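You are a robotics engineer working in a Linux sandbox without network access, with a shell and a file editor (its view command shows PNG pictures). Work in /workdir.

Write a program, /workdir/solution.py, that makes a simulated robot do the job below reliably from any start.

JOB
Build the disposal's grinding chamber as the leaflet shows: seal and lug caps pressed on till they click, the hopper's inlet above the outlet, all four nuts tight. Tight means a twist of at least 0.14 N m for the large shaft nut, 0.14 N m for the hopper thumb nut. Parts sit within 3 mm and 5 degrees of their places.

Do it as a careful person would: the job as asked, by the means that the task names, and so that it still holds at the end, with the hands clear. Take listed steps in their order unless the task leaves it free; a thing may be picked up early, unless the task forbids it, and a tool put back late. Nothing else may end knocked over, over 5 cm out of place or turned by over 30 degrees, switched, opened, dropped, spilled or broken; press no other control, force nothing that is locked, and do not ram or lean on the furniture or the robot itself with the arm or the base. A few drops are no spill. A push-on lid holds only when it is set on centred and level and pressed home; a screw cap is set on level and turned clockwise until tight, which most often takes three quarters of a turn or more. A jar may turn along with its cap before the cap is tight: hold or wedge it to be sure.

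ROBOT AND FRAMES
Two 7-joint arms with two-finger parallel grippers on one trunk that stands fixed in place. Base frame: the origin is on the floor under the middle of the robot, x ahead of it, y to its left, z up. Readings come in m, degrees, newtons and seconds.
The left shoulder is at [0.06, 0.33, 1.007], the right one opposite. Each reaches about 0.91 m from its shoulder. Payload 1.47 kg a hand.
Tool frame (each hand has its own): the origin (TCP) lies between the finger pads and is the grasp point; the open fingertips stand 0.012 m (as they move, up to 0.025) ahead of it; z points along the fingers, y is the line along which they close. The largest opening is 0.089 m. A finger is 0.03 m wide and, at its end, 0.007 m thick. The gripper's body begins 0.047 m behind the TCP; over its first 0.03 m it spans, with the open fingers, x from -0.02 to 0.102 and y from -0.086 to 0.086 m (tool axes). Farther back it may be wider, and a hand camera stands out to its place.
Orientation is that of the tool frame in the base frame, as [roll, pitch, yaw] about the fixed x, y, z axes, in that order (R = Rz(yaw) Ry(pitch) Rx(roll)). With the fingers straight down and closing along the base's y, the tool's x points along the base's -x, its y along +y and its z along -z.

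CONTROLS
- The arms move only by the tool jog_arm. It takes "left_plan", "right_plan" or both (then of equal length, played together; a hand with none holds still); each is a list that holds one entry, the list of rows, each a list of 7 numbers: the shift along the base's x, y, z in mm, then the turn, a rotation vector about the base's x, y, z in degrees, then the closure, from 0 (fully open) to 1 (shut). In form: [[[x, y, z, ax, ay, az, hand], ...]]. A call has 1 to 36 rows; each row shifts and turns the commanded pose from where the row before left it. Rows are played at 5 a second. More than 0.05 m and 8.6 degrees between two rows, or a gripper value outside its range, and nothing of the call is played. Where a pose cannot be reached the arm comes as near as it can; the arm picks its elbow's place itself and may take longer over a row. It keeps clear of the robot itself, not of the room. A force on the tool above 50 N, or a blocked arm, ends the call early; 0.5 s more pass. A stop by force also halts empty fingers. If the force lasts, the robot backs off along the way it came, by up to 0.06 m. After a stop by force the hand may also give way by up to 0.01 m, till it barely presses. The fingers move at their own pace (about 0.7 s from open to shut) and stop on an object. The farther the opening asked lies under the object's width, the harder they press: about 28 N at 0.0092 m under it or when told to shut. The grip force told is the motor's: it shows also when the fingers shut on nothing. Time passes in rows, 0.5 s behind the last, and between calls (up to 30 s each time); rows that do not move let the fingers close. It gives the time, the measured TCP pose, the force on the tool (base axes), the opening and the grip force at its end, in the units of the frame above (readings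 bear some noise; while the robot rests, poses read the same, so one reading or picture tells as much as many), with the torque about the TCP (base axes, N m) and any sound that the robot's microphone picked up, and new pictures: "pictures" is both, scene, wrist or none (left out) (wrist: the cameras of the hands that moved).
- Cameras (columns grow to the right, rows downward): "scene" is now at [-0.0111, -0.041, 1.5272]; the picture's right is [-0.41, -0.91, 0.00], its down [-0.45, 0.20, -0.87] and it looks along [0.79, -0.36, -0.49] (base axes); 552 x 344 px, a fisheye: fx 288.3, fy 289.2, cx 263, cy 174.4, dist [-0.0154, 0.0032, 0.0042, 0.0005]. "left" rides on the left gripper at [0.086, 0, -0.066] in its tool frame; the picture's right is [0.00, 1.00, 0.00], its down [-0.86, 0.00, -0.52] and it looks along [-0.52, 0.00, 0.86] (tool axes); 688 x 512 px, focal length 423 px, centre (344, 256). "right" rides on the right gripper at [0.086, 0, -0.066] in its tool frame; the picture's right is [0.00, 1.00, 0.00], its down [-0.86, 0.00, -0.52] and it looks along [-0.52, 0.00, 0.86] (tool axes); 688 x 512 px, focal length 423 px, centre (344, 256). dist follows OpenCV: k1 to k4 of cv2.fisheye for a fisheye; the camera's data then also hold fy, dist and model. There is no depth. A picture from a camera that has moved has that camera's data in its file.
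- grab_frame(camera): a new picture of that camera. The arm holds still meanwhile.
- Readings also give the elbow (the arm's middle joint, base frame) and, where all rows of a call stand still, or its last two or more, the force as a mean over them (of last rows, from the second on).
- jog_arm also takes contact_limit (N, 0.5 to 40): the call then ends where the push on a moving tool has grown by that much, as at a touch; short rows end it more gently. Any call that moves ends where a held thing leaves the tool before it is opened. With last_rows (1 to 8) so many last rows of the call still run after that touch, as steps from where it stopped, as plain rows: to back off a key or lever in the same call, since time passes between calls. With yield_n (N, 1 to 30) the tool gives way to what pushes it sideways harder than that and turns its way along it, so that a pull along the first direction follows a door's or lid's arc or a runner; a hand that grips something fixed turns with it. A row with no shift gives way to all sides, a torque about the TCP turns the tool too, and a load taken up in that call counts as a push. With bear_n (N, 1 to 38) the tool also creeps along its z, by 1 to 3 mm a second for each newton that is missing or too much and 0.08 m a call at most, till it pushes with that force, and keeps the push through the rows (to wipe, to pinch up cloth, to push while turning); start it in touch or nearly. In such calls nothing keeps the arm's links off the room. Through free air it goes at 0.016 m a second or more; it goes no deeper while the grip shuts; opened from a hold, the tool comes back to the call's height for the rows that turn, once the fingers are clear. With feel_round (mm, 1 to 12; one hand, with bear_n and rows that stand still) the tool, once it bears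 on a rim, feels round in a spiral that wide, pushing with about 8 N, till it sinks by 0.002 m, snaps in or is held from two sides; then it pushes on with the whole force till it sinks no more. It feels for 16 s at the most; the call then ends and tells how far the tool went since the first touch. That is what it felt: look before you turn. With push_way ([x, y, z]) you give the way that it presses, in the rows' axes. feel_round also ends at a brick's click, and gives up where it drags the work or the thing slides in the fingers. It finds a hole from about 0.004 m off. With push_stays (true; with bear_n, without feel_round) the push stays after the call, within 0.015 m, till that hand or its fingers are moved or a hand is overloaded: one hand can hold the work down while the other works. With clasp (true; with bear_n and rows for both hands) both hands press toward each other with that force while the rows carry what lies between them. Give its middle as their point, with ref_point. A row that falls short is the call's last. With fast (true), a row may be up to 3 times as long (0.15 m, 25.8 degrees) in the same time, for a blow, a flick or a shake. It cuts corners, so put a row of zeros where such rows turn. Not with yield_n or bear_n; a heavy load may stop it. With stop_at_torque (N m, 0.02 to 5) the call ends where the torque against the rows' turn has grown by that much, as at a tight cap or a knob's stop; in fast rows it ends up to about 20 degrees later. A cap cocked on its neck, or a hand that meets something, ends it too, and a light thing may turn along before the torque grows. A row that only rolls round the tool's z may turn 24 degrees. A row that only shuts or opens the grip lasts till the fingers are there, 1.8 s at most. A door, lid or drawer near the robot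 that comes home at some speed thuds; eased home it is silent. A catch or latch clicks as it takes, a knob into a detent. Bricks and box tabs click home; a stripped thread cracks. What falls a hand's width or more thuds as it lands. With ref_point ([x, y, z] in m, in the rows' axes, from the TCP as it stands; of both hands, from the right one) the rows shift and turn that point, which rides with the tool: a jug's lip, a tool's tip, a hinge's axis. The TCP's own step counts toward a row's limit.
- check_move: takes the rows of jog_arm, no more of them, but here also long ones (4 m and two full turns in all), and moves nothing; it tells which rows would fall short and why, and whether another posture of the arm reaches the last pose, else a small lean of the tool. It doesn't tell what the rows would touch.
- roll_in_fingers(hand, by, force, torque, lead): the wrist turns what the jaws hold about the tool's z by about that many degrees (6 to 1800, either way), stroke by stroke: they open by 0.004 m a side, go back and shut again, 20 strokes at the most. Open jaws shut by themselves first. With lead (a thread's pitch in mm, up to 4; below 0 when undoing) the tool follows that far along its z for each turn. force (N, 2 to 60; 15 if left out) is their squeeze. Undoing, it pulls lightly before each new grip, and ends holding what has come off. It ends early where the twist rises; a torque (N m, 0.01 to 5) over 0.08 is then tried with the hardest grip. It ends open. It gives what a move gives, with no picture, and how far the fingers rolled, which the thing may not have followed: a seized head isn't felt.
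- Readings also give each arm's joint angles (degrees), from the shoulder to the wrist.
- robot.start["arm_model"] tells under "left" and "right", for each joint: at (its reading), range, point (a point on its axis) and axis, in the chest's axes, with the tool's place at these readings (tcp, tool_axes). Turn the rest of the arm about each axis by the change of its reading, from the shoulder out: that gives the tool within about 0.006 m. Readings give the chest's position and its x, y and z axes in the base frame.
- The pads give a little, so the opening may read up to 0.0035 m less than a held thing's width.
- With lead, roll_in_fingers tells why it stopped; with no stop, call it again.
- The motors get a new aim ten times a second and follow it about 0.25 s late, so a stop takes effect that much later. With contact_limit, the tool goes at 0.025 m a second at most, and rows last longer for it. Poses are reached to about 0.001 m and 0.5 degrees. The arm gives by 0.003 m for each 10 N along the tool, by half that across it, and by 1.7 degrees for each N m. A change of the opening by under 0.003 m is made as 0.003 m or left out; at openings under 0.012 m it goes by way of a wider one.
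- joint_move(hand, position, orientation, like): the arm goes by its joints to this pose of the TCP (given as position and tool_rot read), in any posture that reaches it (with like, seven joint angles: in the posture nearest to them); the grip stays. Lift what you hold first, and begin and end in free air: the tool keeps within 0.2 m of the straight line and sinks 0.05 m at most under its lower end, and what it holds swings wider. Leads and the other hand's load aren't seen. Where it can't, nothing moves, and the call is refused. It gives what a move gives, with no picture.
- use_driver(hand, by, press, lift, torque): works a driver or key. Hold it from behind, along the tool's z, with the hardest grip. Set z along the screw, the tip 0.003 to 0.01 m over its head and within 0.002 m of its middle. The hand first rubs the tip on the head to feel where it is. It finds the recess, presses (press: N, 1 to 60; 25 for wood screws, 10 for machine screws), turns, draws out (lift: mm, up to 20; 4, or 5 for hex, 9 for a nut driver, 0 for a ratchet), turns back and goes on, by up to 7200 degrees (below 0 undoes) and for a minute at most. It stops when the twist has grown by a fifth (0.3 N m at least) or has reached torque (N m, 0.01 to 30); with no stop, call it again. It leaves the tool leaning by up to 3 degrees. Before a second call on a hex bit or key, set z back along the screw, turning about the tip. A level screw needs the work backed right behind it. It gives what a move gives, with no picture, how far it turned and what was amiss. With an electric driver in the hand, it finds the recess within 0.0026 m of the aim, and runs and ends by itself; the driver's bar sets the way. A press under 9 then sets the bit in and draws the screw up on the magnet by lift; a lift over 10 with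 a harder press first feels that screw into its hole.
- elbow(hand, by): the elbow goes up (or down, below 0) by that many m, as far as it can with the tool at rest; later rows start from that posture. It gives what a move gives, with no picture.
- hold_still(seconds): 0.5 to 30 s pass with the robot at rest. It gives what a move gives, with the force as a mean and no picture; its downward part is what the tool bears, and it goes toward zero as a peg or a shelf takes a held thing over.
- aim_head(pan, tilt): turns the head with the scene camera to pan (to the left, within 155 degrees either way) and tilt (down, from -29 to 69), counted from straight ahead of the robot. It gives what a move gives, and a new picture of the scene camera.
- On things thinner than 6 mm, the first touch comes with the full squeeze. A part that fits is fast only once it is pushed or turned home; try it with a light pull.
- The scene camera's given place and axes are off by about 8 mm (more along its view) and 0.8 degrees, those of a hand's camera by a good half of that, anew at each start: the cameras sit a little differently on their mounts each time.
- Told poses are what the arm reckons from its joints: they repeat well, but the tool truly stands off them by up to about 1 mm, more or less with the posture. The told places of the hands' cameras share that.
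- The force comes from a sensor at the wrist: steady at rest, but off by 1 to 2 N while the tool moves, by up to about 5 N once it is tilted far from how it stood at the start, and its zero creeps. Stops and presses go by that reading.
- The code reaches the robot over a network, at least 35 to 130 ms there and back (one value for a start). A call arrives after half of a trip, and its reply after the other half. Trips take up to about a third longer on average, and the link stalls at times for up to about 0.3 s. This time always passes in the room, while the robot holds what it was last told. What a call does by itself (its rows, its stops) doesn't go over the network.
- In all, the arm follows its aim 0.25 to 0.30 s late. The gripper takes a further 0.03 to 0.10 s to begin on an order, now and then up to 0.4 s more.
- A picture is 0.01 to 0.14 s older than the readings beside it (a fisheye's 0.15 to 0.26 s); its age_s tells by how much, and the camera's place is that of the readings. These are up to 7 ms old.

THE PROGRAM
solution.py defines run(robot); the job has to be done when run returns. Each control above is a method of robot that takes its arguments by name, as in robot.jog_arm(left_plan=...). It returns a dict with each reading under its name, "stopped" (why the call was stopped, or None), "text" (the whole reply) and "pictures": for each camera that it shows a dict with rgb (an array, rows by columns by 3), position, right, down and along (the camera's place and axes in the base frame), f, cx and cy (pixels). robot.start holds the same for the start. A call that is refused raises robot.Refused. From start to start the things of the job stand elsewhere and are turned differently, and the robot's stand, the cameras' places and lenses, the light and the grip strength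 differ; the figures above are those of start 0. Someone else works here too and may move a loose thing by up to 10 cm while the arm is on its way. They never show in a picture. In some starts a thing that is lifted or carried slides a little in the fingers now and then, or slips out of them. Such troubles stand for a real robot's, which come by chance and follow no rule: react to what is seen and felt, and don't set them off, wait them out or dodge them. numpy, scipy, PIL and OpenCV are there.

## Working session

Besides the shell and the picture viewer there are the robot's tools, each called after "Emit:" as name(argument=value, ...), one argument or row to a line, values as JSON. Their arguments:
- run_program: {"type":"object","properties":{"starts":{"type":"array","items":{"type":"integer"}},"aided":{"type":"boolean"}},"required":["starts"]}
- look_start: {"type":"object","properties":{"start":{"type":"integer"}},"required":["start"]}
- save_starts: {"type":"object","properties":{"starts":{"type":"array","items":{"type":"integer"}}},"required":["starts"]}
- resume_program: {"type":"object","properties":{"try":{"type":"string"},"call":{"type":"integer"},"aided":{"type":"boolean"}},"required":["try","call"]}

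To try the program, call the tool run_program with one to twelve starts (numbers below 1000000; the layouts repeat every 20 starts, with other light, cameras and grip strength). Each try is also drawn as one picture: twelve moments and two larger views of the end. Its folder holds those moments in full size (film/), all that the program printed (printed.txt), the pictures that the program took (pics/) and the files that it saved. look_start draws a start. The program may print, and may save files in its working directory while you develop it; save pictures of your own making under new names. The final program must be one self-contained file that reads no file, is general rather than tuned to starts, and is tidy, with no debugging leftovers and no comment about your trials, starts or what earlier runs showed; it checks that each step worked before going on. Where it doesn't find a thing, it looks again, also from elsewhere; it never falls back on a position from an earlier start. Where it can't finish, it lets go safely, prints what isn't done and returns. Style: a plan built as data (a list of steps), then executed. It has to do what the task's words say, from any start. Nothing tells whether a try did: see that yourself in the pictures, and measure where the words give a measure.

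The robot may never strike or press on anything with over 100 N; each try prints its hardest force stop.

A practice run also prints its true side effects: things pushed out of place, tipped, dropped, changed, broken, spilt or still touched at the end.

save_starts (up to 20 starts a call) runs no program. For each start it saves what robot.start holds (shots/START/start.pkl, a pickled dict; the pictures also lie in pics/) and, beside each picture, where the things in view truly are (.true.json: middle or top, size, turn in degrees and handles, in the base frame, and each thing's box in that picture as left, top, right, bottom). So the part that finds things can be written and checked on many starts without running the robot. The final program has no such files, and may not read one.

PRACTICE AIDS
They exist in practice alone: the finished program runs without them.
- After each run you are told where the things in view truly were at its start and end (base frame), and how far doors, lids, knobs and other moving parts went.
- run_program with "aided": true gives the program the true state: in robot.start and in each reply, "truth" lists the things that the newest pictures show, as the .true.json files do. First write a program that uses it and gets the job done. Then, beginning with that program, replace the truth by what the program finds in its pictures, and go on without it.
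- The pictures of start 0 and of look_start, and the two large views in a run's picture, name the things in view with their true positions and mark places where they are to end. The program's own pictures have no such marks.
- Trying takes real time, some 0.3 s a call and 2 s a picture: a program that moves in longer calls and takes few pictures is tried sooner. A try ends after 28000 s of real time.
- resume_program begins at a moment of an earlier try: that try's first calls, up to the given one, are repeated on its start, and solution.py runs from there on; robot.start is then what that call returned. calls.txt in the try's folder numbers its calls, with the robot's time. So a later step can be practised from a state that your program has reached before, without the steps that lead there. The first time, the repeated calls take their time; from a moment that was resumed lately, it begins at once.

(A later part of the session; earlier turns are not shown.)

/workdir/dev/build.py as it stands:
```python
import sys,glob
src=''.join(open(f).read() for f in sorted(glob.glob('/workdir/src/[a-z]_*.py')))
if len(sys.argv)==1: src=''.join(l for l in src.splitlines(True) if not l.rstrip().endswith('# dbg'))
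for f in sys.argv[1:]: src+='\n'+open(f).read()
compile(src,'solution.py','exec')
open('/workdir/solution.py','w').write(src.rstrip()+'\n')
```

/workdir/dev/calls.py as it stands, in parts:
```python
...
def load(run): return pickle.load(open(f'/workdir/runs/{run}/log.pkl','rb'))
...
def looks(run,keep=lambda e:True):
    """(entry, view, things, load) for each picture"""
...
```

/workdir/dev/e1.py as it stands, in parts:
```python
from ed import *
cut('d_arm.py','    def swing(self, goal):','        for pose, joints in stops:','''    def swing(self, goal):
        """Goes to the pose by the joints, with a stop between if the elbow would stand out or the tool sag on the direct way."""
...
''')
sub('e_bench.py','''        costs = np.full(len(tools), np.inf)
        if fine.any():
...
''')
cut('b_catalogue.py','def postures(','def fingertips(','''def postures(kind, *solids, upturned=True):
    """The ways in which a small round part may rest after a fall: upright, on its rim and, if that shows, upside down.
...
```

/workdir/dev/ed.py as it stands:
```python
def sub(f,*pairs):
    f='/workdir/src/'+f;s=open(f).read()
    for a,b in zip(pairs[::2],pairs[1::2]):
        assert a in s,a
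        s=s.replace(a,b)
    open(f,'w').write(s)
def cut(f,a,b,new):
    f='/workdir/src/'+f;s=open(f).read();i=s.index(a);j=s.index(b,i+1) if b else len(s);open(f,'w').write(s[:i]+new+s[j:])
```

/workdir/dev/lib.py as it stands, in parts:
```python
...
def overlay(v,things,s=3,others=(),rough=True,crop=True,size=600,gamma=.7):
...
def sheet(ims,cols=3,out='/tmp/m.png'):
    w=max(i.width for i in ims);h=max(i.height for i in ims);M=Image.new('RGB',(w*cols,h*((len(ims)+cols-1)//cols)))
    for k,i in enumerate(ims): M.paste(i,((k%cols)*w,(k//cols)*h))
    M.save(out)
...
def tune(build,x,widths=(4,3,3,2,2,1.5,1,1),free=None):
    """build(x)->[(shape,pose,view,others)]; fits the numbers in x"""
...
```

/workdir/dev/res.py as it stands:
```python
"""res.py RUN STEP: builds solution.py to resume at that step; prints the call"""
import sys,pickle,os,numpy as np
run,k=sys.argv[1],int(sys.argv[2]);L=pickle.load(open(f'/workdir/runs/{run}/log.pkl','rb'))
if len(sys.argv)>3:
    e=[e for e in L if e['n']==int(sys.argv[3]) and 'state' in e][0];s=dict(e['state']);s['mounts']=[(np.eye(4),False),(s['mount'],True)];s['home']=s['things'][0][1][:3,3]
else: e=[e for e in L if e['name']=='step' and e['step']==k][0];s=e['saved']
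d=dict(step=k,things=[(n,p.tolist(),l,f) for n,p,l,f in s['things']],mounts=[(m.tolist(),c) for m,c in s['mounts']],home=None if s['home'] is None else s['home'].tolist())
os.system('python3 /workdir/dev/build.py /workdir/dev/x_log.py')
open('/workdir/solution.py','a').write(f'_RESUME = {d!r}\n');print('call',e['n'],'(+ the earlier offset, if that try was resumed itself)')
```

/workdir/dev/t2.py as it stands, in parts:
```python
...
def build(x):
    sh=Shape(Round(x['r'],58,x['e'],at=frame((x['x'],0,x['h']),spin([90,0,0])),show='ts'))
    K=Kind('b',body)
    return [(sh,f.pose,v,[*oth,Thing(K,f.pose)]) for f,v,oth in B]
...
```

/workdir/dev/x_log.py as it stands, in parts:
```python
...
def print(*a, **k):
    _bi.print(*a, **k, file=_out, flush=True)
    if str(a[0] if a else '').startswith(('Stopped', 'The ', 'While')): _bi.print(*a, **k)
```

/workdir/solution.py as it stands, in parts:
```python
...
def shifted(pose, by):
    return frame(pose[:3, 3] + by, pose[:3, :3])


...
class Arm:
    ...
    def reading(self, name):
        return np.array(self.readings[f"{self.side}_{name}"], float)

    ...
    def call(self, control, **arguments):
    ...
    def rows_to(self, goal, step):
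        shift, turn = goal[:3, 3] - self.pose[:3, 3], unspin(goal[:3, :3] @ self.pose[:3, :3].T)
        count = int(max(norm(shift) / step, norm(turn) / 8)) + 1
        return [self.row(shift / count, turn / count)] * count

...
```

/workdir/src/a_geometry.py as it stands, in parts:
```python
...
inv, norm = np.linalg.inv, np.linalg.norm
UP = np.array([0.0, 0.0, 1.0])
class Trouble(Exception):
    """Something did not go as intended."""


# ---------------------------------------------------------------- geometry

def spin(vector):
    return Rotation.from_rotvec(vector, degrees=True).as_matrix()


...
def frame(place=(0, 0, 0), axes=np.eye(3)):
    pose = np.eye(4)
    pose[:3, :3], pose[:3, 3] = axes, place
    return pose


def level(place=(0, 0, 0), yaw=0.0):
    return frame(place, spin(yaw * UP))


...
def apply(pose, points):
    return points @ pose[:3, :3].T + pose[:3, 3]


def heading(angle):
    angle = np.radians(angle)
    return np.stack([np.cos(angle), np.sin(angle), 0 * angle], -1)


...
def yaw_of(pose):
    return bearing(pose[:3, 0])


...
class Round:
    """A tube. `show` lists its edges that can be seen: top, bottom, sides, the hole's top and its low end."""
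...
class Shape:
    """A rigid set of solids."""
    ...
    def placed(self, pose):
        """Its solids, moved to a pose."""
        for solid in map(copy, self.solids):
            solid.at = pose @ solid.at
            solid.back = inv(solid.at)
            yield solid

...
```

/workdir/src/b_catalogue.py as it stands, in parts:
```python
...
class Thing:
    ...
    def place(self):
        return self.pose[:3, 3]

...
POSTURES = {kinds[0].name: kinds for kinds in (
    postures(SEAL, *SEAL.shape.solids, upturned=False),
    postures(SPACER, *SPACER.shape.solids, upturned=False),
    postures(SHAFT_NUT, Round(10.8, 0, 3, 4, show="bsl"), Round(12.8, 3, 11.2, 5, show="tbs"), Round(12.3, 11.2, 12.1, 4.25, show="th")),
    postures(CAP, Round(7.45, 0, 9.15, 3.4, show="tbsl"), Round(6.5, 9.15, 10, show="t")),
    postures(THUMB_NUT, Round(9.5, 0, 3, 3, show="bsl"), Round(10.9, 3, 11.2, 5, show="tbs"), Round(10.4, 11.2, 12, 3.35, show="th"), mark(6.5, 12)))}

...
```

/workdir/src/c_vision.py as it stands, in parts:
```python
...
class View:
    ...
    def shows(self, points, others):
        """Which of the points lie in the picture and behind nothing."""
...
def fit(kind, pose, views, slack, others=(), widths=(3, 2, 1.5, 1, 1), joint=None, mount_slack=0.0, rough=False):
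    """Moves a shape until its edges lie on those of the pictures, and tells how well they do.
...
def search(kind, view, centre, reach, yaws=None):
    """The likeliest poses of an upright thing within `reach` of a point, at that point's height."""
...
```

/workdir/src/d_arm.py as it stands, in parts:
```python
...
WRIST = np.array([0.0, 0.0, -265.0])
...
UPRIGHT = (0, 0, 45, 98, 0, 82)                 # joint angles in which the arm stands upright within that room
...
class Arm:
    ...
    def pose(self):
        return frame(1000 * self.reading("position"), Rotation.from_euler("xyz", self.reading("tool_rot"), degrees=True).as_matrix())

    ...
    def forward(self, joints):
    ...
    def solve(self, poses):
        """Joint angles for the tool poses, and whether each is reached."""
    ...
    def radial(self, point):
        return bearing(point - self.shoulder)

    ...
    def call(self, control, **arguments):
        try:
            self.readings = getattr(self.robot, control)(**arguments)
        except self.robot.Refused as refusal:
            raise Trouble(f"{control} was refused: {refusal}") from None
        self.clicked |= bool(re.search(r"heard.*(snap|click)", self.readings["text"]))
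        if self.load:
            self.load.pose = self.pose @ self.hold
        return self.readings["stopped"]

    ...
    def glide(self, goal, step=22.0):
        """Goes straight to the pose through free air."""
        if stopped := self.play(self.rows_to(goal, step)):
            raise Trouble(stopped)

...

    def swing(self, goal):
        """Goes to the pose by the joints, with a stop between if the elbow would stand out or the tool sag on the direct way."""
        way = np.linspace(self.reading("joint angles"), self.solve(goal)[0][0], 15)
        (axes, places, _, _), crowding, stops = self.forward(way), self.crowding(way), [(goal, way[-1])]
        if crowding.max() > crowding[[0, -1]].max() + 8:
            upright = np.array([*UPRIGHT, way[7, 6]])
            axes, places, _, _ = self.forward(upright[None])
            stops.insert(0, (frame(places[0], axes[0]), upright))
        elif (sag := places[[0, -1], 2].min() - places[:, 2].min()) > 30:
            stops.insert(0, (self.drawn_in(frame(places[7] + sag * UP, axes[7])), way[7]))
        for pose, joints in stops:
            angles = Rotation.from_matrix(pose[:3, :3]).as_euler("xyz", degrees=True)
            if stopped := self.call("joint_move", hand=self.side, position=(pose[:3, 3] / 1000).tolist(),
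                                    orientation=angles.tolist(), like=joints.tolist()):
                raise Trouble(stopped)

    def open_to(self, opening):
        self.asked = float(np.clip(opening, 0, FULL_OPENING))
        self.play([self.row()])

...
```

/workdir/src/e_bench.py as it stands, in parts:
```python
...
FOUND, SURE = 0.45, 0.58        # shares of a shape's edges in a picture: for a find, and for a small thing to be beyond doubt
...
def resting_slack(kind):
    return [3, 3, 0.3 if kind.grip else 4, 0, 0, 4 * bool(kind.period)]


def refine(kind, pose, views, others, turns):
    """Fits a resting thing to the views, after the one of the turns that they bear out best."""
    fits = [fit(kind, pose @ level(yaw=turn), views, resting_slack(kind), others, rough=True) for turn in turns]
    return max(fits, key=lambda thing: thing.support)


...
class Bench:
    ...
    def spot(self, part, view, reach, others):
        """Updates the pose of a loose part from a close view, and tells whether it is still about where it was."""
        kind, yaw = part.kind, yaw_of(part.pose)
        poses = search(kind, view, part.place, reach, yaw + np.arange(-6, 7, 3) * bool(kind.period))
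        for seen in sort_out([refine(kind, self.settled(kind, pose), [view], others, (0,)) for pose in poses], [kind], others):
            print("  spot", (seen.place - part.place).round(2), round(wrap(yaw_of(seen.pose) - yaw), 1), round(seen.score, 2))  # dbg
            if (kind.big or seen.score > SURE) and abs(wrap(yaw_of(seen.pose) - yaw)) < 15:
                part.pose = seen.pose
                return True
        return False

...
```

```bash
cd /workdir/dev; cat > t21.py <<'E'
from calls import *
def best(kind,v,p,others,reach=8):
    G=[refine(kind,q,[v],others,kind.likes) for q in search(kind,v,np.array(p,float),reach)]
    return max(G,key=lambda t:t.score) if G else Thing(kind,level(p))
cases=[('047_start120','shaft nut',(573.3,-461.6,743.5),(113,118,124,130),1),('047_start120','lug cap',(611.9,-433.9,743.5),(257,263,269,275),1),
('046_start120','lug cap',(630.3,-451.7,743.4),(83,88,94),1),('046_start120','lug cap',(630.7,-450.5,743.5),(140,145,151),2),('046_start120','shaft spacer',(566.6,104.5,743.5),(243,248,254),1),('038_start117','thumb nut',(727,-349,743.7),range(673,693),2)]
if __name__=='__main__':
  ims=[]
  for run,name,p,ns,q in cases:
    for e,v,T,ld in looks(run,lambda e:e['n'] in ns):
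        if not v.shows(np.array([p],float)+6*UP,[])[0]: continue
        R=[best(k,v,p,[]) for k in POSTURES[name]];r=R[q]
        flip=fit(r.kind,r.pose@level(yaw=180),[v],resting_slack(r.kind),[],rough=True) if q==1 else r
        print(name,q,e['n'],'d%.0f'%norm(v.eye-p),' '.join('%.2f/%.0f'%(t.score,t.support) for t in R),'| yaw',round(yaw_of(r.pose)),'other end %.2f/%.0f'%(flip.score,flip.support),r.place.round(1))
        if norm(v.eye-p)<260: ims.append(overlay(v,[r],6,size=250))
  sheet(ims,6)
E
python3 t21.py
```

```text
shaft nut 1 113 d412 0.56/21 0.85/91 0.51/29 | yaw 89 other end 0.58/45 [ 574.2 -466.5  743.5]
shaft nut 1 118 d168 0.44/12 0.78/58 0.45/21 | yaw 91 other end 0.45/20 [ 573.9 -461.6  743.3]
shaft nut 1 124 d168 0.28/-2 0.61/44 0.34/5 | yaw 90 other end 0.59/40 [ 573.6 -468.2  743.4]
shaft nut 1 130 d167 0.52/19 0.77/59 0.49/26 | yaw 90 other end 0.39/12 [ 574.1 -461.3  743.4]
lug cap 1 257 d413 0.54/18 0.91/64 0.63/24 | yaw 149 other end 0.88/59 [ 612.  -433.8  743.5]
lug cap 1 263 d167 0.51/16 0.66/25 0.49/13 | yaw 151 other end 0.62/27 [ 611.9 -433.9  743.5]
lug cap 1 269 d167 0.43/10 0.80/41 0.44/10 | yaw 150 other end 0.65/24 [ 611.7 -433.6  743.4]
lug cap 1 275 d167 0.46/12 0.72/30 0.47/12 | yaw 150 other end 0.54/19 [ 612.1 -433.9  743.5]
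lug cap 1 83 d412 0.68/30 0.97/64 0.53/16 | yaw -33 other end 0.95/64 [ 631.6 -457.   743.4]
lug cap 1 88 d168 0.39/7 0.72/35 0.42/9 | yaw -33 other end 0.61/21 [ 631.9 -457.   743.4]
lug cap 1 94 d168 0.54/17 0.83/36 0.41/8 | yaw -35 other end 0.72/35 [ 631.7 -456.9  743.3]
lug cap 2 140 d413 0.76/36 0.67/34 0.82/37 | yaw 0 other end 0.82/37 [ 628.6 -454.6  743.5]
lug cap 2 145 d167 0.62/24 0.44/10 0.92/44 | yaw 0 other end 0.92/44 [ 628.4 -454.4  743.5]
lug cap 2 151 d168 0.64/25 0.59/23 0.95/44 | yaw 0 other end 0.95/44 [ 628.4 -454.6  743.6]
shaft spacer 1 243 d406 0.40/11 0.99/71 | yaw -47 other end 0.99/71 [562.7 102.8 743.5]
shaft spacer 1 248 d160 0.29/-1 0.90/55 | yaw -47 other end 0.89/54 [561.6 103.6 743.4]
shaft spacer 1 254 d160 0.26/-4 0.92/56 | yaw -47 other end 0.92/57 [562.7 103.6 743.4]
thumb nut 2 673 d426 0.72/43 0.58/41 0.85/68 | yaw 0 other end 0.85/68 [ 726.4 -347.8  743.7]
thumb nut 2 683 d374 0.49/19 0.49/25 0.75/56 | yaw 0 other end 0.75/56 [ 725.7 -347.6  743.7]
thumb nut 2 687 d146 0.55/25 0.46/22 0.65/42 | yaw 0 other end 0.65/42 [ 725.7 -348.3  743.6]
```

View /tmp/m.png

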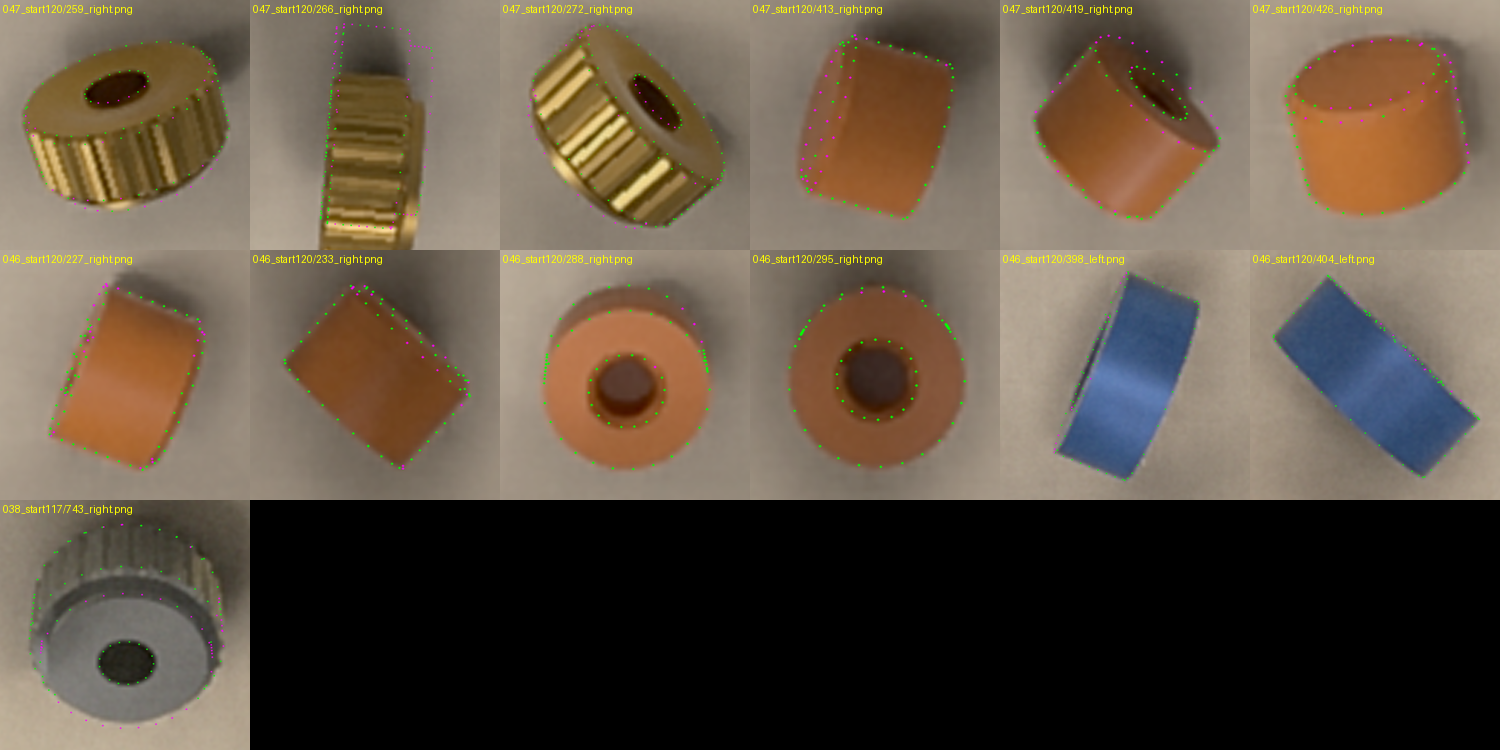

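```bash
cd /workdir/dev; cat > t22.py <<'E'
from t21 import *
def tumb(solids,q,mid,h): return Shape(*Shape(*solids).placed(frame(mid*UP,spin([90*q,0,0]))@frame(-h/2*UP)))
V=[v for e,v,T,l in looks('038_start117',lambda e:e['n'] in (673,683,687))]
def b(x): 
    sh=tumb([Round(x['rc'],0,x['hc'],x['hl'],show='bl'),Round(x['rk'],x['hc'],11.2,5,show='tbs'),Round(10.4,11.2,12,3.35,show='th')],2,6,12)
    return [(sh,level((x[f'x{i}'],x[f'y{i}'],743.7)),v,[]) for i,v in enumerate(V)]
tune(b,dict(rc=9.0,hc=3,hl=3,rk=10.9,x0=726.4,y0=-347.8,x1=725.7,y1=-347.6,x2=725.7,y2=-348.3),(2,2,1.5,1,1))
V=[v for e,v,T,l in looks('047_start120',lambda e:e['n'] in (118,124,130))]
def b(x): 
    sh=tumb([Round(x['rc'],0,x['hc'],4,show='bsl'),Round(x['rk'],x['hc'],x['hk'],5,show='tbs'),Round(x['rt'],x['hk'],12.1,x['hl'],show='th')],1,13,12.1)
    return [(sh,level((x['x'],x['y'],743.4),x['yaw']),v,[]) for i,v in enumerate(V)]
tune(b,dict(rc=10.8,hc=3,hl=4.25,rk=12.8,hk=11.2,rt=12.3,x=574,y=-461.5,yaw=90),(2,2,1.5,1,1))
V=[v for e,v,T,l in looks('047_start120',lambda e:e['n'] in (263,269,275))]
def b(x): 
    sh=tumb([Round(x['r'],x['lo'],x['h'],x['hl'],show='tbsl'),Round(x['rt'],x['h'],x['top'],show='t')],1,7.4,10)
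    return [(sh,level((x['x'],x['y'],743.5),x['yaw']),v,[]) for i,v in enumerate(V)]
tune(b,dict(r=7.45,lo=0,h=9.15,hl=3.4,rt=6.5,top=10,x=611.9,y=-433.8,yaw=150),(2,2,1.5,1,1),['r','h','hl','rt','top','x','y','yaw'])
E
python3 t22.py
```

```text
{'rc': 8.85, 'hc': 2.7, 'hl': 3.05, 'rk': 10.89, 'x0': 726.04, 'y0': -347.88, 'x1': 725.97, 'y1': -348.0, 'x2': 725.8, 'y2': -348.38} 0.84
{'rc': 9.42, 'hc': 2.86, 'hl': 4.57, 'rk': 12.74, 'hk': 11.98, 'rt': 12.91, 'x': 573.53, 'y': -461.44, 'yaw': 90.11} 0.82
{'r': 7.21, 'lo': 0.0, 'h': 9.77, 'hl': 3.26, 'rt': 6.71, 'top': 9.94, 'x': 611.85, 'y': -433.8, 'yaw': 149.68} 0.75
```

```bash
cd /workdir/dev; python3 - <<'E'
from ed import *
sub('b_catalogue.py','Round(10.8, 0, 3, 4, show="bsl")','Round(10.3, 0, 2.8, 4, show="bsl")','Round(12.8, 3, 11.2, 5, show="tbs"), Round(12.3, 11.2','Round(12.8, 2.8, 11.2, 5, show="tbs"), Round(12.3, 11.2',
'Round(9.5, 0, 3, 3, show="bsl"), Round(10.9, 3, 11.2, 5, show="tbs")','Round(8.85, 0, 2.8, 3.05, show="bsl"), Round(10.9, 2.8, 11.2, 5, show="tbs")',
'Round(7.45, 0, 9.15, 3.4, show="tbsl"), Round(6.5, 9.15, 10, show="t")','Round(7.35, 0, 9.3, 3.3, show="tbsl"), Round(6.6, 9.3, 10, show="t")')
E
python3 res.py 044_start120 4; cat x_tip.py >> ../solution.py; echo "_TESTS=['thumb nut','shaft nut','shaft seal','lug cap']" >> ../solution.py
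```

```text
call 104 (+ the earlier offset, if that try was resumed itself)
```

Emit:
resume_program(
  try="044_start120",
  call=104,
)

```text
start 120: the program ran to its end; ended at 790 s after 361 calls; force stops 0; side effects: none; picture: runs/048_start120/film.png
truly, at the start (base frame, m): compact disposal motor middle [0.667, -0.132, 0.825], turned -97.0 degrees; shaft spacer middle [0.564, -0.398, 0.749], turned -83.0 degrees; flywheel middle [0.791, -0.464, 0.754], turned -83.0 degrees; swivel lug middle [0.615, -0.339, 0.748], turned -83.0 degrees; swivel lug middle [0.622, -0.395, 0.748], turned -83.0 degrees; grind ring middle [0.773, -0.343, 0.762], turned -83.0 degrees; body gasket middle [0.591, 0.199, 0.756], turned -90.0 degrees; hopper middle [0.744, 0.146, 0.796], turned -90.0 degrees; shaft seal middle [0.557, -0.343, 0.748], turned -83.0 degrees; large shaft nut middle [0.57, -0.454, 0.75], turned -83.0 degrees; lug cap middle [0.628, -0.447, 0.749], turned -83.0 degrees; lug cap middle [0.635, -0.503, 0.749], turned -83.0 degrees; hopper thumb nut middle [0.577, -0.509, 0.75], turned -83.0 degrees; hopper thumb nut middle [0.679, -0.385, 0.75], turned -83.0 degrees; hopper thumb nut middle [0.686, -0.44, 0.75], turned -83.0 degrees; flywheel tray middle [0.684, -0.412, 0.745], turned -83.0 degrees
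truly, at the end (base frame, m): compact disposal motor middle [0.631, -0.131, 0.825], turned -97.0 degrees; flywheel middle [0.791, -0.464, 0.754], turned -83.0 degrees; grind ring middle [0.773, -0.343, 0.762], turned -83.0 degrees; body gasket middle [0.591, 0.199, 0.756], turned -90.0 degrees; hopper middle [0.744, 0.146, 0.796], turned -90.0 degrees; shaft seal middle [0.555, -0.341, 0.748], turned -156.0 degrees
While Trouble('joint_move was refused: it found no way there; nothing moved')
While Trouble('the shaft nut is no longer where it was')
While Trouble('joint_move was refused: it found no way there; nothing moved')
```

```bash
cd /workdir/dev; cat ../runs/048_start120/out.txt | cut -c1-200; python3 - <<'E'
from calls import *
L=load('048_start120');r=type('R',(),{})();r.start=pickle.load(open('/workdir/shots/0/start.pkl','rb'));arm=Arm(r,'right')
for i,e in enumerate(L):
    if e['name']=='joint_move' and 'reply' not in e:
        q0=[x for x in L[:i] if 'reply' in x][-1]['reply']['right_joint angles'];W=np.linspace(q0,e['args']['like'],9)
        A,P,_,_=arm.forward(W);print(e['n'],np.round(q0),np.round(e['args']['like']));print(P.round().T)
E
```

```text
TIP thumb nut 2 right [ 709. -487.  743.] -165 [ 665. -371.  743.] -30 32 21
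PICK thumb nut right cost 0.1 lean 0 az -30 186.9
  spot [ 0.13 -0.05  0.32] 0.0 0.85
  spot [-0.13  0.28  0.  ] 0.0 0.95
  grip 22.0 27.9 [-0.1  0.   0.3]
PICK thumb nut right cost 0 lean 42 az -75 224.8
  spot [-0.23 -0.96  0.29] 0.0 0.89
  spot [-0.28  0.36 -0.09] 0.0 0.92
  grip 21.7 28.1 [ 0.1  1.2 -0.1]
While Trouble('joint_move was refused: it found no way there; nothing moved')
TIP shaft nut 2 right [ 569. -458.  743.] 180 [ 569. -458.  743.] -90 53 54
PICK shaft nut right cost 0.1 lean 0 az -30 266.1
  spot [ 0.   -0.03  0.24] 0.0 0.94
  spot [0.03 0.08 0.05] 0.0 0.88
  grip 26.0 27.9 [0.4 0.6 0.5]
PICK shaft nut right cost 0 lean 42 az -90 306.3
  spot [-0.03 -0.95  0.29] 0.0 0.66
  spot [-0.18  0.23  0.02] -0.0 0.88
  grip 25.3 27.5 [0.  1.7 2.1]
  search 0 0 0 1 [10.  5. -0.] 0.85
  inspect [-13.   0. 165.] [0.44, 0.81, 0.42]
FOUND 1 -1 [ 573.  -452.8  743.4]
VIEW 1 shaft nut 113 [ 573.  -452.8  743.4]
VIEW 1 shaft nut 118 [ 573.  -452.8  743.4]
VIEW 1 shaft nut 124 [ 573.  -452.8  743.4]
VIEW 1 shaft nut 130 [ 573.  -452.8  743.4]
TIP shaft nut 1 right [ 569. -458.  743.] 180 [ 569. -458.  743.] -90 52 269
PICK shaft nut right cost 3.1 lean 0 az 89 396.8
  spot [0.49 0.37 0.06] 1.0 0.63
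  spot [-0.23  1.48 -0.03] 0.5 0.51
While Trouble('the shaft nut is no longer where it was')
TIP shaft seal 2 right [ 556. -339.  743.] -150 [ 667. -386.  743.] -30 39 36
PICK shaft seal right cost 1.2 lean 0 az 0 426.1
  spot [ 0.06 -0.71  0.23] 0.0 0.97
  spot [-0.08  0.51  0.16] 0.0 0.95
  grip 32.9 5.6 [-0.2  0.2  0.2]
PICK shaft seal right cost 0 lean 42 az -60 465.0
  spot [ 0.24 -1.49  0.29] -0.0 0.91
  spot [-0.14  0.51 -0.04] 0.0 0.9
  grip 33.3 4.1 [0.  0.5 0.1]
While Trouble('joint_move was refused: it found no way there; nothing moved')
TIP lug cap 2 right [ 629. -451.  743.] -165 [ 612. -438.  743.] -30 53 42
PICK lug cap right cost 0.3 lean 0 az -30 503.1
  spot [-0.27  0.06  0.33] -0.0 0.87
  spot [ 0.26  0.14 -0.12] 0.0 0.91
  grip 14.8 27.7 [-0.3  0.   0.3]
PICK lug cap right cost 0 lean 42 az -75 544.9
  spot [-0.14 -1.61  0.28] 0.0 0.82
  spot [ 0.32  0.46 -0.05] -0.0 0.89
  grip 14.8 27.9 [-0.1  0.9  0.1]
  search 0 0 0 1 [-0. 10. -0.] 0.96
  inspect [ 50.   0. 165.] [0.52, 0.85, 0.41]
FOUND 1 -4 [ 610.  -431.6  743.4]
VIEW 1 lug cap 257 [ 610.  -431.6  743.4]
VIEW 1 lug cap 263 [ 610.  -431.6  743.4]
VIEW 1 lug cap 269 [ 610.  -431.6  743.4]
VIEW 1 lug cap 275 [ 610.  -431.6  743.4]
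TIP lug cap 1 right [ 614. -453.  743.] 180 [ 614. -453.  743.] -90 48 173
PICK lug cap right cost 5.9 lean 0 az -34 641.3
  spot [-0.58  0.08  0.07] -2.2 0.93
  spot [ 0.27 -0.16 -0.01] 2.1 0.71
  grip 10.1 27.8 [-0.4  0.3  0.7]
PICK lug cap right cost 0 lean 42 az -90 685.5
  spot [-0.63 -0.87  0.26] 0.6 0.95
  spot [-0.2   0.43  0.01] -0.6 0.83
  grip 14.8 27.1 [-0.2  1.4  0.1]
  search 0 0 0 2 [10. -0. -0.] 0.78
  inspect [-12.   0. 165.] [0.68, 0.42, 0.95]
FOUND 2 [ 617.4 -452.9  743.6]
VIEW 2 lug cap 339 [ 617.4 -452.9  743.6]
VIEW 2 lug cap 345 [ 617.4 -452.9  743.6]
VIEW 2 lug cap 351 [ 617.4 -452.9  743.6]
VIEW 2 lug cap 357 [ 617.4 -452.9  743.6]
44 [ 25.  33. -36.  87. -26.  54.  85.] [ 21.  58. -35.  35.  -2. 109. -65.]
[[ 706.  707.  707.  705.  701.  696.  688.  678.  665.]
 [-478. -474. -466. -454. -438. -420. -399. -376. -352.]
 [ 985.  992.  996.  998.  998.  997.  994.  990.  985.]]
186 [ 19.  -4.  -4. 127. -51.  56. 104.] [ 19.  59. -35.  33.  -2. 110. -66.]
[[ 550.  578.  600.  618.  632.  645.  656.  665.  668.]
 [-332. -364. -391. -412. -423. -424. -415. -395. -365.]
 [ 986.  997. 1004. 1009. 1012. 1013. 1010. 1003.  988.]]
```

```bash
cd /workdir/dev; cat > t23.py <<'E'
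from calls import *
r=type('R',(),{})();r.start=pickle.load(open('/workdir/shots/0/start.pkl','rb'));A={s:Arm(r,s) for s in('left','right')}
print(A['right'].limits.T)
acc=[]
for run in sorted(glob.glob('/workdir/runs/0[34]*')):
    try: L=load(run.split('/')[-1])
    except Exception: continue
    last=None
    for e in L:
        if e['name']=='joint_move':
            k=e['args'];h=k['hand'];q0=np.array(last[h+'_joint angles']);q1=np.array(k['like']);W=np.linspace(q0,q1,15);R,P,_,_=A[h].forward(W)
            sag=min(P[0,2],P[-1,2])-P[:,2].min();d=P[-1]-P[0];off=norm(np.cross(P-P[0],d/(norm(d)+1e-9)),axis=1).max()
            got=np.array(e['reply'][h+'_joint angles']) if 'reply' in e else None
            if got is None: print('REF',run[-12:],e['n'],h[0],q0.round(),q1.round(),'sag %.0f off %.0f'%(sag,off),P[-1].round())
            else: acc.append((q1,got,sag,off,run[-12:],e['n'],h))
        if 'reply' in e and 'left_joint angles' in e['reply']: last=e['reply']
print(len(acc),'max sag',np.sort([a[2] for a in acc])[-5:].round(),'off',np.sort([a[3] for a in acc])[-5:].round())
for a in sorted(acc,key=lambda a:-a[0][5])[:14]: print(a[4:],a[0].round(),a[1].round())
E
python3 t23.py
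```

```text
[[-175. -116. -175.   -3. -175.  -95. -175.]
 [ 175.  118.  175.  181.  175.  178.  175.]]
REF 044_start157 716 l [-17. -45.  -1. 137.  -1.  88. -18.] [ 68.  48.   0.  51. -57.  96. 105.] sag 0 off 174 [ 496. -171. 1037.]
REF 044_start157 725 l [-17. -45.  -1. 137.  -1.  88. -18.] [ 68.  48.   0.  52. -57.  96. 106.] sag 0 off 173 [ 497. -170. 1036.]
REF 044_start157 734 l [-17. -45.  -1. 137.  -1.  87. -18.] [ 68.  48.   0.  52. -57.  96. 106.] sag 0 off 173 [ 497. -170. 1036.]
REF 047_start120 44 r [ 25.  33. -36.  86. -26.  54.  85.] [ 21.  57. -35.  38.  -2. 108. -65.] sag 0 off 13 [ 665. -351.  985.]
REF 047_start120 186 r [ 18.  -4.  -4. 127. -51.  56. 104.] [ 19.  59. -35.  33.  -2. 109. -66.] sag 0 off 70 [ 668. -365.  988.]
REF 048_start120 44 r [ 25.  33. -36.  87. -26.  54.  85.] [ 21.  58. -35.  35.  -2. 109. -65.] sag 0 off 15 [ 665. -352.  985.]
REF 048_start120 186 r [ 19.  -4.  -4. 127. -51.  56. 104.] [ 19.  59. -35.  33.  -2. 110. -66.] sag 0 off 70 [ 668. -365.  988.]
4104 max sag [19. 20. 23. 24. 38.] off [173. 174. 180. 197. 253.]
('047_start120', 95, 'right') [  1.  56. -35.  35.  16. 125. -22.] [  0.  54. -31.  36.  13. 124. -21.]
('048_start120', 95, 'right') [  3.  54. -35.  39.  15. 125. -23.] [  1.  54. -32.  38.  13. 125. -22.]
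('048_start120', 319, 'right') [  6.  47. -35.  50.  18. 106. -21.] [  4.  47. -31.  49.  16. 106. -20.]
('039_start117', 164, 'right') [ 37. -56.  20. 142.   6. 103. 138.] [ 24. -59.  20. 144.  11. 100. 103.]
('/035_start70', 491, 'right') [ 29.  52. -35.  30.  27. 102. -17.] [ 28.  53. -34.  27.  27. 104. -16.]
('/035_start71', 488, 'right') [ 33.  52. -35.  31.  27. 102.  -1.] [ 32.  51. -31.  30.  25. 102.  -1.]
('/035_start69', 477, 'right') [ 28.  52. -35.  31.  27. 102. -37.] [ 27.  52. -32.  30.  25. 102. -37.]
('038_start118', 524, 'right') [ 27.  51. -35.  31.  27. 102. -25.] [ 27.  52. -36.  30.  28. 102. -26.]
('044_start122', 498, 'right') [ 37.  51. -35.  32.  27. 102. -13.] [ 37.  50. -32.  33.  25. 101. -13.]
('038_start112', 516, 'right') [ 38.  52. -35.  31.  27. 101. -93.] [ 38.  51. -31.  32.  24. 101. -93.]
('044_start157', 681, 'right') [ 39.  51. -35.  32.  27. 101. -74.] [ 37.  51. -31.  30.  24. 102. -72.]
('038_start112', 540, 'right') [ 39.  51. -35.  32.  27. 101. -94.] [ 37.  50. -29.  32.  22. 101. -93.]
('/035_start70', 467, 'right') [ 30.  51. -35.  32.  27. 101. -17.] [ 30.  52. -37.  32.  28. 101. -18.]
('/035_start62', 504, 'right') [ 37.  50. -35.  33.  27. 101. -14.] [ 37.  50. -34.  33.  26. 101. -13.]
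```

```bash
cd /workdir/dev; python3 - <<'E'
from calls import *
L=load('048_start120');e=[e for e in L if e['n']==44 and e['name']=='joint_move'][0];print(e['args'])
os.system('python3 build.py')
open('/workdir/solution.py','a').write(f'''
K={e['args']!r}
def run(robot):
    arm=Arm(robot,'right');arm.asked=7
    goal=frame(1000*np.array(K['position']),Rotation.from_euler('xyz',K['orientation'],degrees=True).as_matrix())
    q0=arm.reading('joint angles');start=arm.pose
    print(robot.check_move(right_plan=[arm.rows_to(goal,22)])['text'][:700])
    def jm(tag,T,like):
        k=dict(hand='right',position=(T[:3,3]/1000).tolist(),orientation=Rotation.from_matrix(T[:3,:3]).as_euler('xyz',degrees=True).tolist())
        if like is not None: k['like']=list(map(float,like))
        try:
            arm.call('joint_move',**k);print(tag,'ok',arm.reading('joint angles'));return True
        except Trouble as t: print(tag,t)
    for tag,T,like in (('same',goal,K['like']),('lower 20',shifted(goal,-20*UP),K['like']),('nearer 10',shifted(goal,(-10,0,0)),K['like']),('nearer 25',shifted(goal,(-25,0,0)),K['like']),('nearer 50',shifted(goal,(-50,0,0)),K['like']),('no like',goal,None)):
        if jm(tag,T,like): jm('back',start,q0)
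''')
E
grep -n "" ../runs/048_start120/calls.txt | sed -n '145,152p' | cut -c1-200
```

```text
{'hand': 'right', 'position': [0.6654423755311015, -0.35264752552311657, 0.98468536084423], 'orientation': [179.99999999999997, 34.999999999999986, 59.99999999999996], 'like': [20.565104782488817, 57.79565069712727, -35.0, 35.407648571876315, -2.197766017193519, 108.8657853102585, -64.69210826957058]}
145:145 247.6 s hold_still
146:146 247.7 s grab_frame
147:147 250.0 s jog_arm
148:148 251.2 s hold_still
149:149 252.1 s jog_arm
150:150 255.5 s joint_move
151:151 257.9 s jog_arm
152:152 263.2 s jog_arm
```

Emit:
resume_program(
  try="048_start120",
  call=147,
)

```text
start 120: the program ran to its end; ended at 265 s after 9 calls; force stops 0; side effects: cham nut1 is still touched; picture: runs/049_start120/film.png
truly, at the start (base frame, m): compact disposal motor middle [0.667, -0.132, 0.825], turned -97.0 degrees; shaft spacer middle [0.564, -0.398, 0.749], turned -83.0 degrees; flywheel middle [0.791, -0.464, 0.754], turned -83.0 degrees; swivel lug middle [0.615, -0.339, 0.748], turned -83.0 degrees; swivel lug middle [0.622, -0.395, 0.748], turned -83.0 degrees; grind ring middle [0.773, -0.343, 0.762], turned -83.0 degrees; body gasket middle [0.591, 0.199, 0.756], turned -90.0 degrees; hopper middle [0.744, 0.146, 0.796], turned -90.0 degrees; shaft seal middle [0.557, -0.343, 0.748], turned -83.0 degrees; large shaft nut middle [0.57, -0.454, 0.75], turned -83.0 degrees; lug cap middle [0.628, -0.447, 0.749], turned -83.0 degrees; lug cap middle [0.635, -0.503, 0.749], turned -83.0 degrees; hopper thumb nut middle [0.577, -0.509, 0.75], turned -83.0 degrees; hopper thumb nut middle [0.679, -0.385, 0.75], turned -83.0 degrees; hopper thumb nut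 middle [0.686, -0.44, 0.75], turned -83.0 degrees; flywheel tray middle [0.684, -0.412, 0.745], turned -83.0 degrees
truly, at the end (base frame, m): compact disposal motor middle [0.631, -0.131, 0.825], turned -97.0 degrees; flywheel middle [0.791, -0.464, 0.754], turned -83.0 degrees; grind ring middle [0.773, -0.343, 0.762], turned -83.0 degrees; body gasket middle [0.591, 0.199, 0.756], turned -90.0 degrees; hopper middle [0.744, 0.146, 0.796], turned -90.0 degrees; shaft seal middle [0.557, -0.343, 0.748], turned -83.0 degrees; large shaft nut middle [0.57, -0.454, 0.75], turned -83.0 degrees; lug cap middle [0.635, -0.503, 0.749], turned -83.0 degrees; hopper thumb nut middle [0.577, -0.509, 0.75], turned -83.0 degrees; hopper thumb nut middle [0.708, -0.487, 0.962], turned -82.0 degrees; hopper thumb nut middle [0.686, -0.44, 0.75], turned -83.0 degrees; flywheel tray middle [0.684, -0.412, 0.745], turned -83.0 degrees; grinding chamber leaflet middle [1.019, -0.364, 0.873], turned -88.0 degrees
every row is in reach
same joint_move was refused: it found no way there; nothing moved
lower 20 joint_move was refused: it found no way there; nothing moved
nearer 10 joint_move was refused: it found no way there; nothing moved
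nearer 25 ok [ 18.3  43.7 -17.   55.8 -17.1 101.7 -56.7]
back ok [ 25.7  33.  -36.8  86.7 -25.1  53.6  83.9]
nearer 50 ok [ 11.9  35.4  -3.7  67.6 -24.6  99.4 -51. ]
back ok [ 24.3  32.4 -34.7  86.8 -27.1  53.9  85.1]
no like joint_move was refused: it found no way there; nothing moved
```

```bash
cd /workdir/dev; python3 - <<'E'
from ed import *
cut('d_arm.py','    def swing(self, goal):','    def open_to(','''    def turn_joints(self, pose, joints):
        angles = Rotation.from_matrix(pose[:3, :3]).as_euler("xyz", degrees=True)
        if stopped := self.call("joint_move", hand=self.side, position=(pose[:3, 3] / 1000).tolist(),
                                orientation=angles.tolist(), like=joints.tolist()):
            raise Trouble(stopped)

    def swing(self, goal):
        """Goes to the pose by the joints, by way of the upright posture if the elbow would stand out too far on the direct way."""
        here, there = self.reading("joint angles"), self.solve(goal)[0][0]
        crowding = self.crowding(np.linspace(here, there, 15))
        if crowding.max() > max(crowding[0], crowding[-1]) + 8:
            upright = np.array([*UPRIGHT, (here[6] + there[6]) / 2])
            axes, place, _, _ = self.forward(upright[None])
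            self.turn_joints(frame(place[0], axes[0]), upright)
        try:
            self.turn_joints(goal, there)
        except Refusal:                         # near the end of its reach, the arm may go the last bit only in a straight line
            nearer = shifted(goal, -50 * heading(self.radial(apply(goal, WRIST))))
            self.turn_joints(nearer, self.solve(nearer)[0][0])
            self.glide(goal)

''')
sub('d_arm.py','raise Trouble(f"{control} was refused','raise Refusal(f"{control} was refused')
sub('a_geometry.py','''    """Something did not go as intended."""
''','''    """Something did not go as intended."""


class Refusal(Trouble):
    """The robot refused a call, and nothing moved."""
''')
sub('e_bench.py','if (kind.big or seen.score > SURE)','if (kind.big or kind.quarters or seen.score > SURE)')
E
cat > t24.py <<'E'
from t21 import *
import collections
S=collections.defaultdict(list)
for run in sys.argv[1:]:
    for e,v,T,ld in looks(run,lambda e:'aim' in e['state']['where']):
        tcp=e['state']['tool'][:3,3];t=min((t for t in T if t.kind.grip),key=lambda t:norm(t.place[:2]-tcp[:2]))
        if t.kind.name not in POSTURES or tcp[2]-t.place[2]<100: continue
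        R=[best(k,v,t.place,[]) for k in POSTURES[t.kind.name]]
        S[t.kind.name].append([r.score for r in R]+[0]*(3-len(R))+[norm(v.eye-t.place)])
for k,a in S.items():
    a=np.array(a);m=a[:,0]-a[:,1:3].max(1);print(k,len(a),'d',np.median(a[:,3]).round(),'mean',a[:,:3].mean(0),'lowest margins',np.sort(m)[:6])
E
(python3 t24.py 044_start120 044_start121 044_start122 044_start125 044_start126 > /tmp/a.txt &  python3 t24.py 044_start127 044_start128 044_start129 044_start136 044_start139 044_start141 > /tmp/b.txt; wait); cat /tmp/a.txt /tmp/b.txt
```

```text
shaft seal 6 d 306.0 mean [0.96 0.46 0.  ] lowest margins [0.46 0.5  0.51 0.51 0.52 0.54]
shaft spacer 6 d 316.0 mean [0.94 0.44 0.  ] lowest margins [0.46 0.47 0.5  0.5  0.52 0.52]
shaft nut 6 d 316.0 mean [0.88 0.52 0.72] lowest margins [0.11 0.14 0.17 0.17 0.17 0.22]
lug cap 14 d 319.0 mean [0.82 0.58 0.67] lowest margins [0.08 0.11 0.12 0.13 0.13 0.14]
thumb nut 21 d 377.0 mean [0.83 0.54 0.59] lowest margins [0.1  0.11 0.15 0.16 0.17 0.18]Traceback (most recent call last):
  File "/workdir/dev/t24.py", line 5, in <module>
    for e,v,T,ld in looks(run,lambda e:'aim' in e['state']['where']):
                    ~~~~~^^^^^^^^^^^^^^^^^^^^^^^^^^^^^^^^^^^^^^^^^^^
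  File "/workdir/dev/calls.py", line 13, in looks
    L=load(run);files=sorted(glob.glob(f'/workdir/runs/{run}/pics/*_[lr]*.png'))[2:];out=[]
  File "/workdir/dev/calls.py", line 2, in load
    def load(run): return pickle.load(open(f'/workdir/runs/{run}/log.pkl','rb'))
                                      ~~~~^^^^^^^^^^^^^^^^^^^^^^^^^^^^^^^^^^^^^
FileNotFoundError: [Errno 2] No such file or directory: '/workdir/runs/044_start121/log.pkl'
```

```bash
cd /workdir/dev; python3 res.py 044_start120 4; cat x_tip.py >> ../solution.py; echo "_TESTS=['thumb nut','shaft nut','shaft seal']" >> ../solution.py
```

```text
call 104 (+ the earlier offset, if that try was resumed itself)
```

Emit:
resume_program(
  try="044_start120",
  call=104,
)

```text
start 120: the program ran to its end; ended at 1197 s after 595 calls; force stops 0; side effects: none; picture: runs/050_start120/film.png
truly, at the start (base frame, m): compact disposal motor middle [0.667, -0.132, 0.825], turned -97.0 degrees; shaft spacer middle [0.564, -0.398, 0.749], turned -83.0 degrees; flywheel middle [0.791, -0.464, 0.754], turned -83.0 degrees; swivel lug middle [0.615, -0.339, 0.748], turned -83.0 degrees; swivel lug middle [0.622, -0.395, 0.748], turned -83.0 degrees; grind ring middle [0.773, -0.343, 0.762], turned -83.0 degrees; body gasket middle [0.591, 0.199, 0.756], turned -90.0 degrees; hopper middle [0.744, 0.146, 0.796], turned -90.0 degrees; shaft seal middle [0.557, -0.343, 0.748], turned -83.0 degrees; large shaft nut middle [0.57, -0.454, 0.75], turned -83.0 degrees; lug cap middle [0.628, -0.447, 0.749], turned -83.0 degrees; lug cap middle [0.635, -0.503, 0.749], turned -83.0 degrees; hopper thumb nut middle [0.577, -0.509, 0.75], turned -83.0 degrees; hopper thumb nut middle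 [0.679, -0.385, 0.75], turned -83.0 degrees; hopper thumb nut middle [0.686, -0.44, 0.75], turned -83.0 degrees; flywheel tray middle [0.684, -0.412, 0.745], turned -83.0 degrees
truly, at the end (base frame, m): compact disposal motor middle [0.631, -0.131, 0.825], turned -97.0 degrees; flywheel middle [0.791, -0.464, 0.754], turned -83.0 degrees; grind ring middle [0.773, -0.343, 0.762], turned -83.0 degrees; body gasket middle [0.591, 0.199, 0.756], turned -90.0 degrees; hopper middle [0.744, 0.146, 0.796], turned -90.0 degrees; shaft seal middle [0.556, -0.349, 0.748], turned 15.0 degrees
```

```bash
cd /workdir/dev; grep -v "spot\|PICK\|grip" ../runs/050_start120/out.txt | cut -c1-200; ls ../runs | grep 044 | tr '\n' ' '
```

```text
TIP thumb nut 2 right [ 709. -487.  743.] -165 [ 665. -371.  743.] -30 32 21
  search 0 0 0 1 [119.  91.   0.] 0.64
  inspect [-56.  15. 165.] [0.23, 0.45, 0.25]
  search 0 0 0 1 [-102.   16.   -0.] 0.63
  inspect [-93.   0. 165.] [0.43, 0.41, 0.43]
  search 0 0 0 0 [8. 7. 0.] 0.55
  inspect [-34.   0. 165.] [0.39, 0.43, 0.39]
  search 45 0 0 1 [ 88. -19.   0.] 0.67
  inspect [ 55.   0. 165.] [0.19, 0.23, 0.28]
  search 45 0 0 2 [10.  2. -0.] 0.63
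  inspect [-34.   0. 165.] [0.35, 0.42, 0.45]
  search 45 0 0 1 [-26. 124.  -4.] 0.56
  inspect [ 68.   0. 165.] [0.07, 0.14, 0.08]
  search 0 -150 0 2 [-263.  -57.   -4.] 0.78
  inspect [-17.   0. 165.] [0.18, 0.24, 0.19]
  search 0 -150 0 1 [-256.   72.   -4.] 0.66
  inspect [-86.   0. 165.] [0.1, 0.16, 0.13]
  search 0 -150 0 1 [-142.  -61.   -4.] 0.58
  inspect [ 17.   0. 165.] [0.14, 0.21, 0.15]
  search 0 0 170 1 [-145.  200.   -4.] 0.68
  inspect [ 19.   0. 165.] [0, 0, 0]
  search 0 0 170 1 [-113.   55.    0.] 0.62
  inspect [-59.   0. 165.] [0.17, 0.35, 0.14]
  search 0 0 170 0 [-90.  83.  -4.] 0.59
  inspect [  4.   0. 165.] [0.22, 0.47, 0.15]
  search 45 -60 -170 1 [-173.  -97.   -4.] 0.92
  inspect [ 42.   0. 165.] [0.05, 0.12, 0.06]
  search 45 -60 -170 1 [-182.  -87.   -4.] 0.88
  inspect [ 42.   0. 165.] [0.15, 0.13, 0.13]
  search 45 -60 -170 0 [ 24. -78.  -0.] 0.53
  inspect [-41.   0. 165.] [0.97, 0.49, 0.55]
  search 0 120 0 1 [169.  30.   0.] 0.7
  inspect [ -1.  15. 165.] [0.41, 0.47, 0.36]
  search 0 120 0 1 [167.  55.  -0.] 0.69
  inspect [  1.  15. 165.] [0.34, 0.41, 0.31]
  search 0 120 0 2 [13. -0. -0.] 0.55
  inspect [-34.   0. 165.] [0.37, 0.6, 0.4]
FOUND 1 -1 [ 668.  -369.   743.5]
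VIEW 1 thumb nut 169 [ 668.  -369.   743.5]
VIEW 1 thumb nut 175 [ 668.  -369.   743.5]
VIEW 1 thumb nut 181 [ 668.  -369.   743.5]
VIEW 1 thumb nut 187 [ 668.  -369.   743.5]
TIP thumb nut 1 right [ 709. -487.  743.] -165 [ 663. -356.  743.] -90 35 180
  search 0 0 0 2 [14. -1. -0.] 0.93
  inspect [-33.   0. 165.] [0.55, 0.45, 0.8]
FOUND 2 [ 667.6 -356.8  743.5]
VIEW 2 thumb nut 251 [ 667.6 -356.8  743.5]
VIEW 2 thumb nut 257 [ 667.6 -356.8  743.5]
VIEW 2 thumb nut 263 [ 667.6 -356.8  743.5]
VIEW 2 thumb nut 269 [ 667.6 -356.8  743.5]
TIP shaft nut 2 right [ 569. -458.  743.] 180 [ 569. -458.  743.] -90 73 60
  search 0 0 0 1 [10.  3. -0.] 0.83
  inspect [-14.   0. 165.] [0.46, 0.8, 0.46]
FOUND 1 -1 [ 573.  -455.1  743.4]
VIEW 1 shaft nut 331 [ 573.  -455.1  743.4]
VIEW 1 shaft nut 336 [ 573.  -455.1  743.4]
VIEW 1 shaft nut 342 [ 573.  -455.1  743.4]
VIEW 1 shaft nut 348 [ 573.  -455.1  743.4]
TIP shaft nut 1 right [ 569. -458.  743.] 180 [ 569. -458.  743.] -90 70 156
  search 0 0 0 2 [16. -1. -0.] 0.92
  inspect [-14.   0. 165.] [0.77, 0.38, 0.85]
FOUND 2 [ 574.4 -458.7  743.5]
VIEW 2 shaft nut 410 [ 574.4 -458.7  743.5]
VIEW 2 shaft nut 415 [ 574.4 -458.7  743.5]
VIEW 2 shaft nut 421 [ 574.4 -458.7  743.5]
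VIEW 2 shaft nut 427 [ 574.4 -458.7  743.5]
TIP shaft seal 2 right [ 556. -339.  743.] -150 [ 556. -339.  743.] -90 43 37
  search 0 0 0 1 [ 8.  2. -0.] 0.99
  inspect [ -1.   0. 165.] [0.34, 0.93]
FOUND 1 3 [ 559.3 -336.9  743.2]
VIEW 1 shaft seal 489 [ 559.3 -336.9  743.2]
VIEW 1 shaft seal 494 [ 559.3 -336.9  743.2]
VIEW 1 shaft seal 500 [ 559.3 -336.9  743.2]
VIEW 1 shaft seal 506 [ 559.3 -336.9  743.2]
TIP shaft seal 1 right [ 556. -339.  743.] -150 [ 557. -353.  743.] 15 44 118
  search 0 0 0 0 [-5. 20. -0.] 0.6
  inspect [ -2.   0. 165.] [0.58, 0.39]
  search 45 0 0 0 [-6. 19. -0.] 0.61
  inspect [ -2.   0. 165.] [0.59, 0.35]
FOUND 0 [ 555.3 -349.6  743.6]
VIEW 2 shaft seal 575 [ 555.3 -349.6  743.6]
VIEW 2 shaft seal 580 [ 555.3 -349.6  743.6]
VIEW 2 shaft seal 586 [ 555.3 -349.6  743.6]
VIEW 2 shaft seal 592 [ 555.3 -349.6  743.6]
044_start120 044_start122 044_start123 044_start125 044_start126 044_start127 044_start128 044_start129 044_start136 044_start139 044_start141 044_start157 
```

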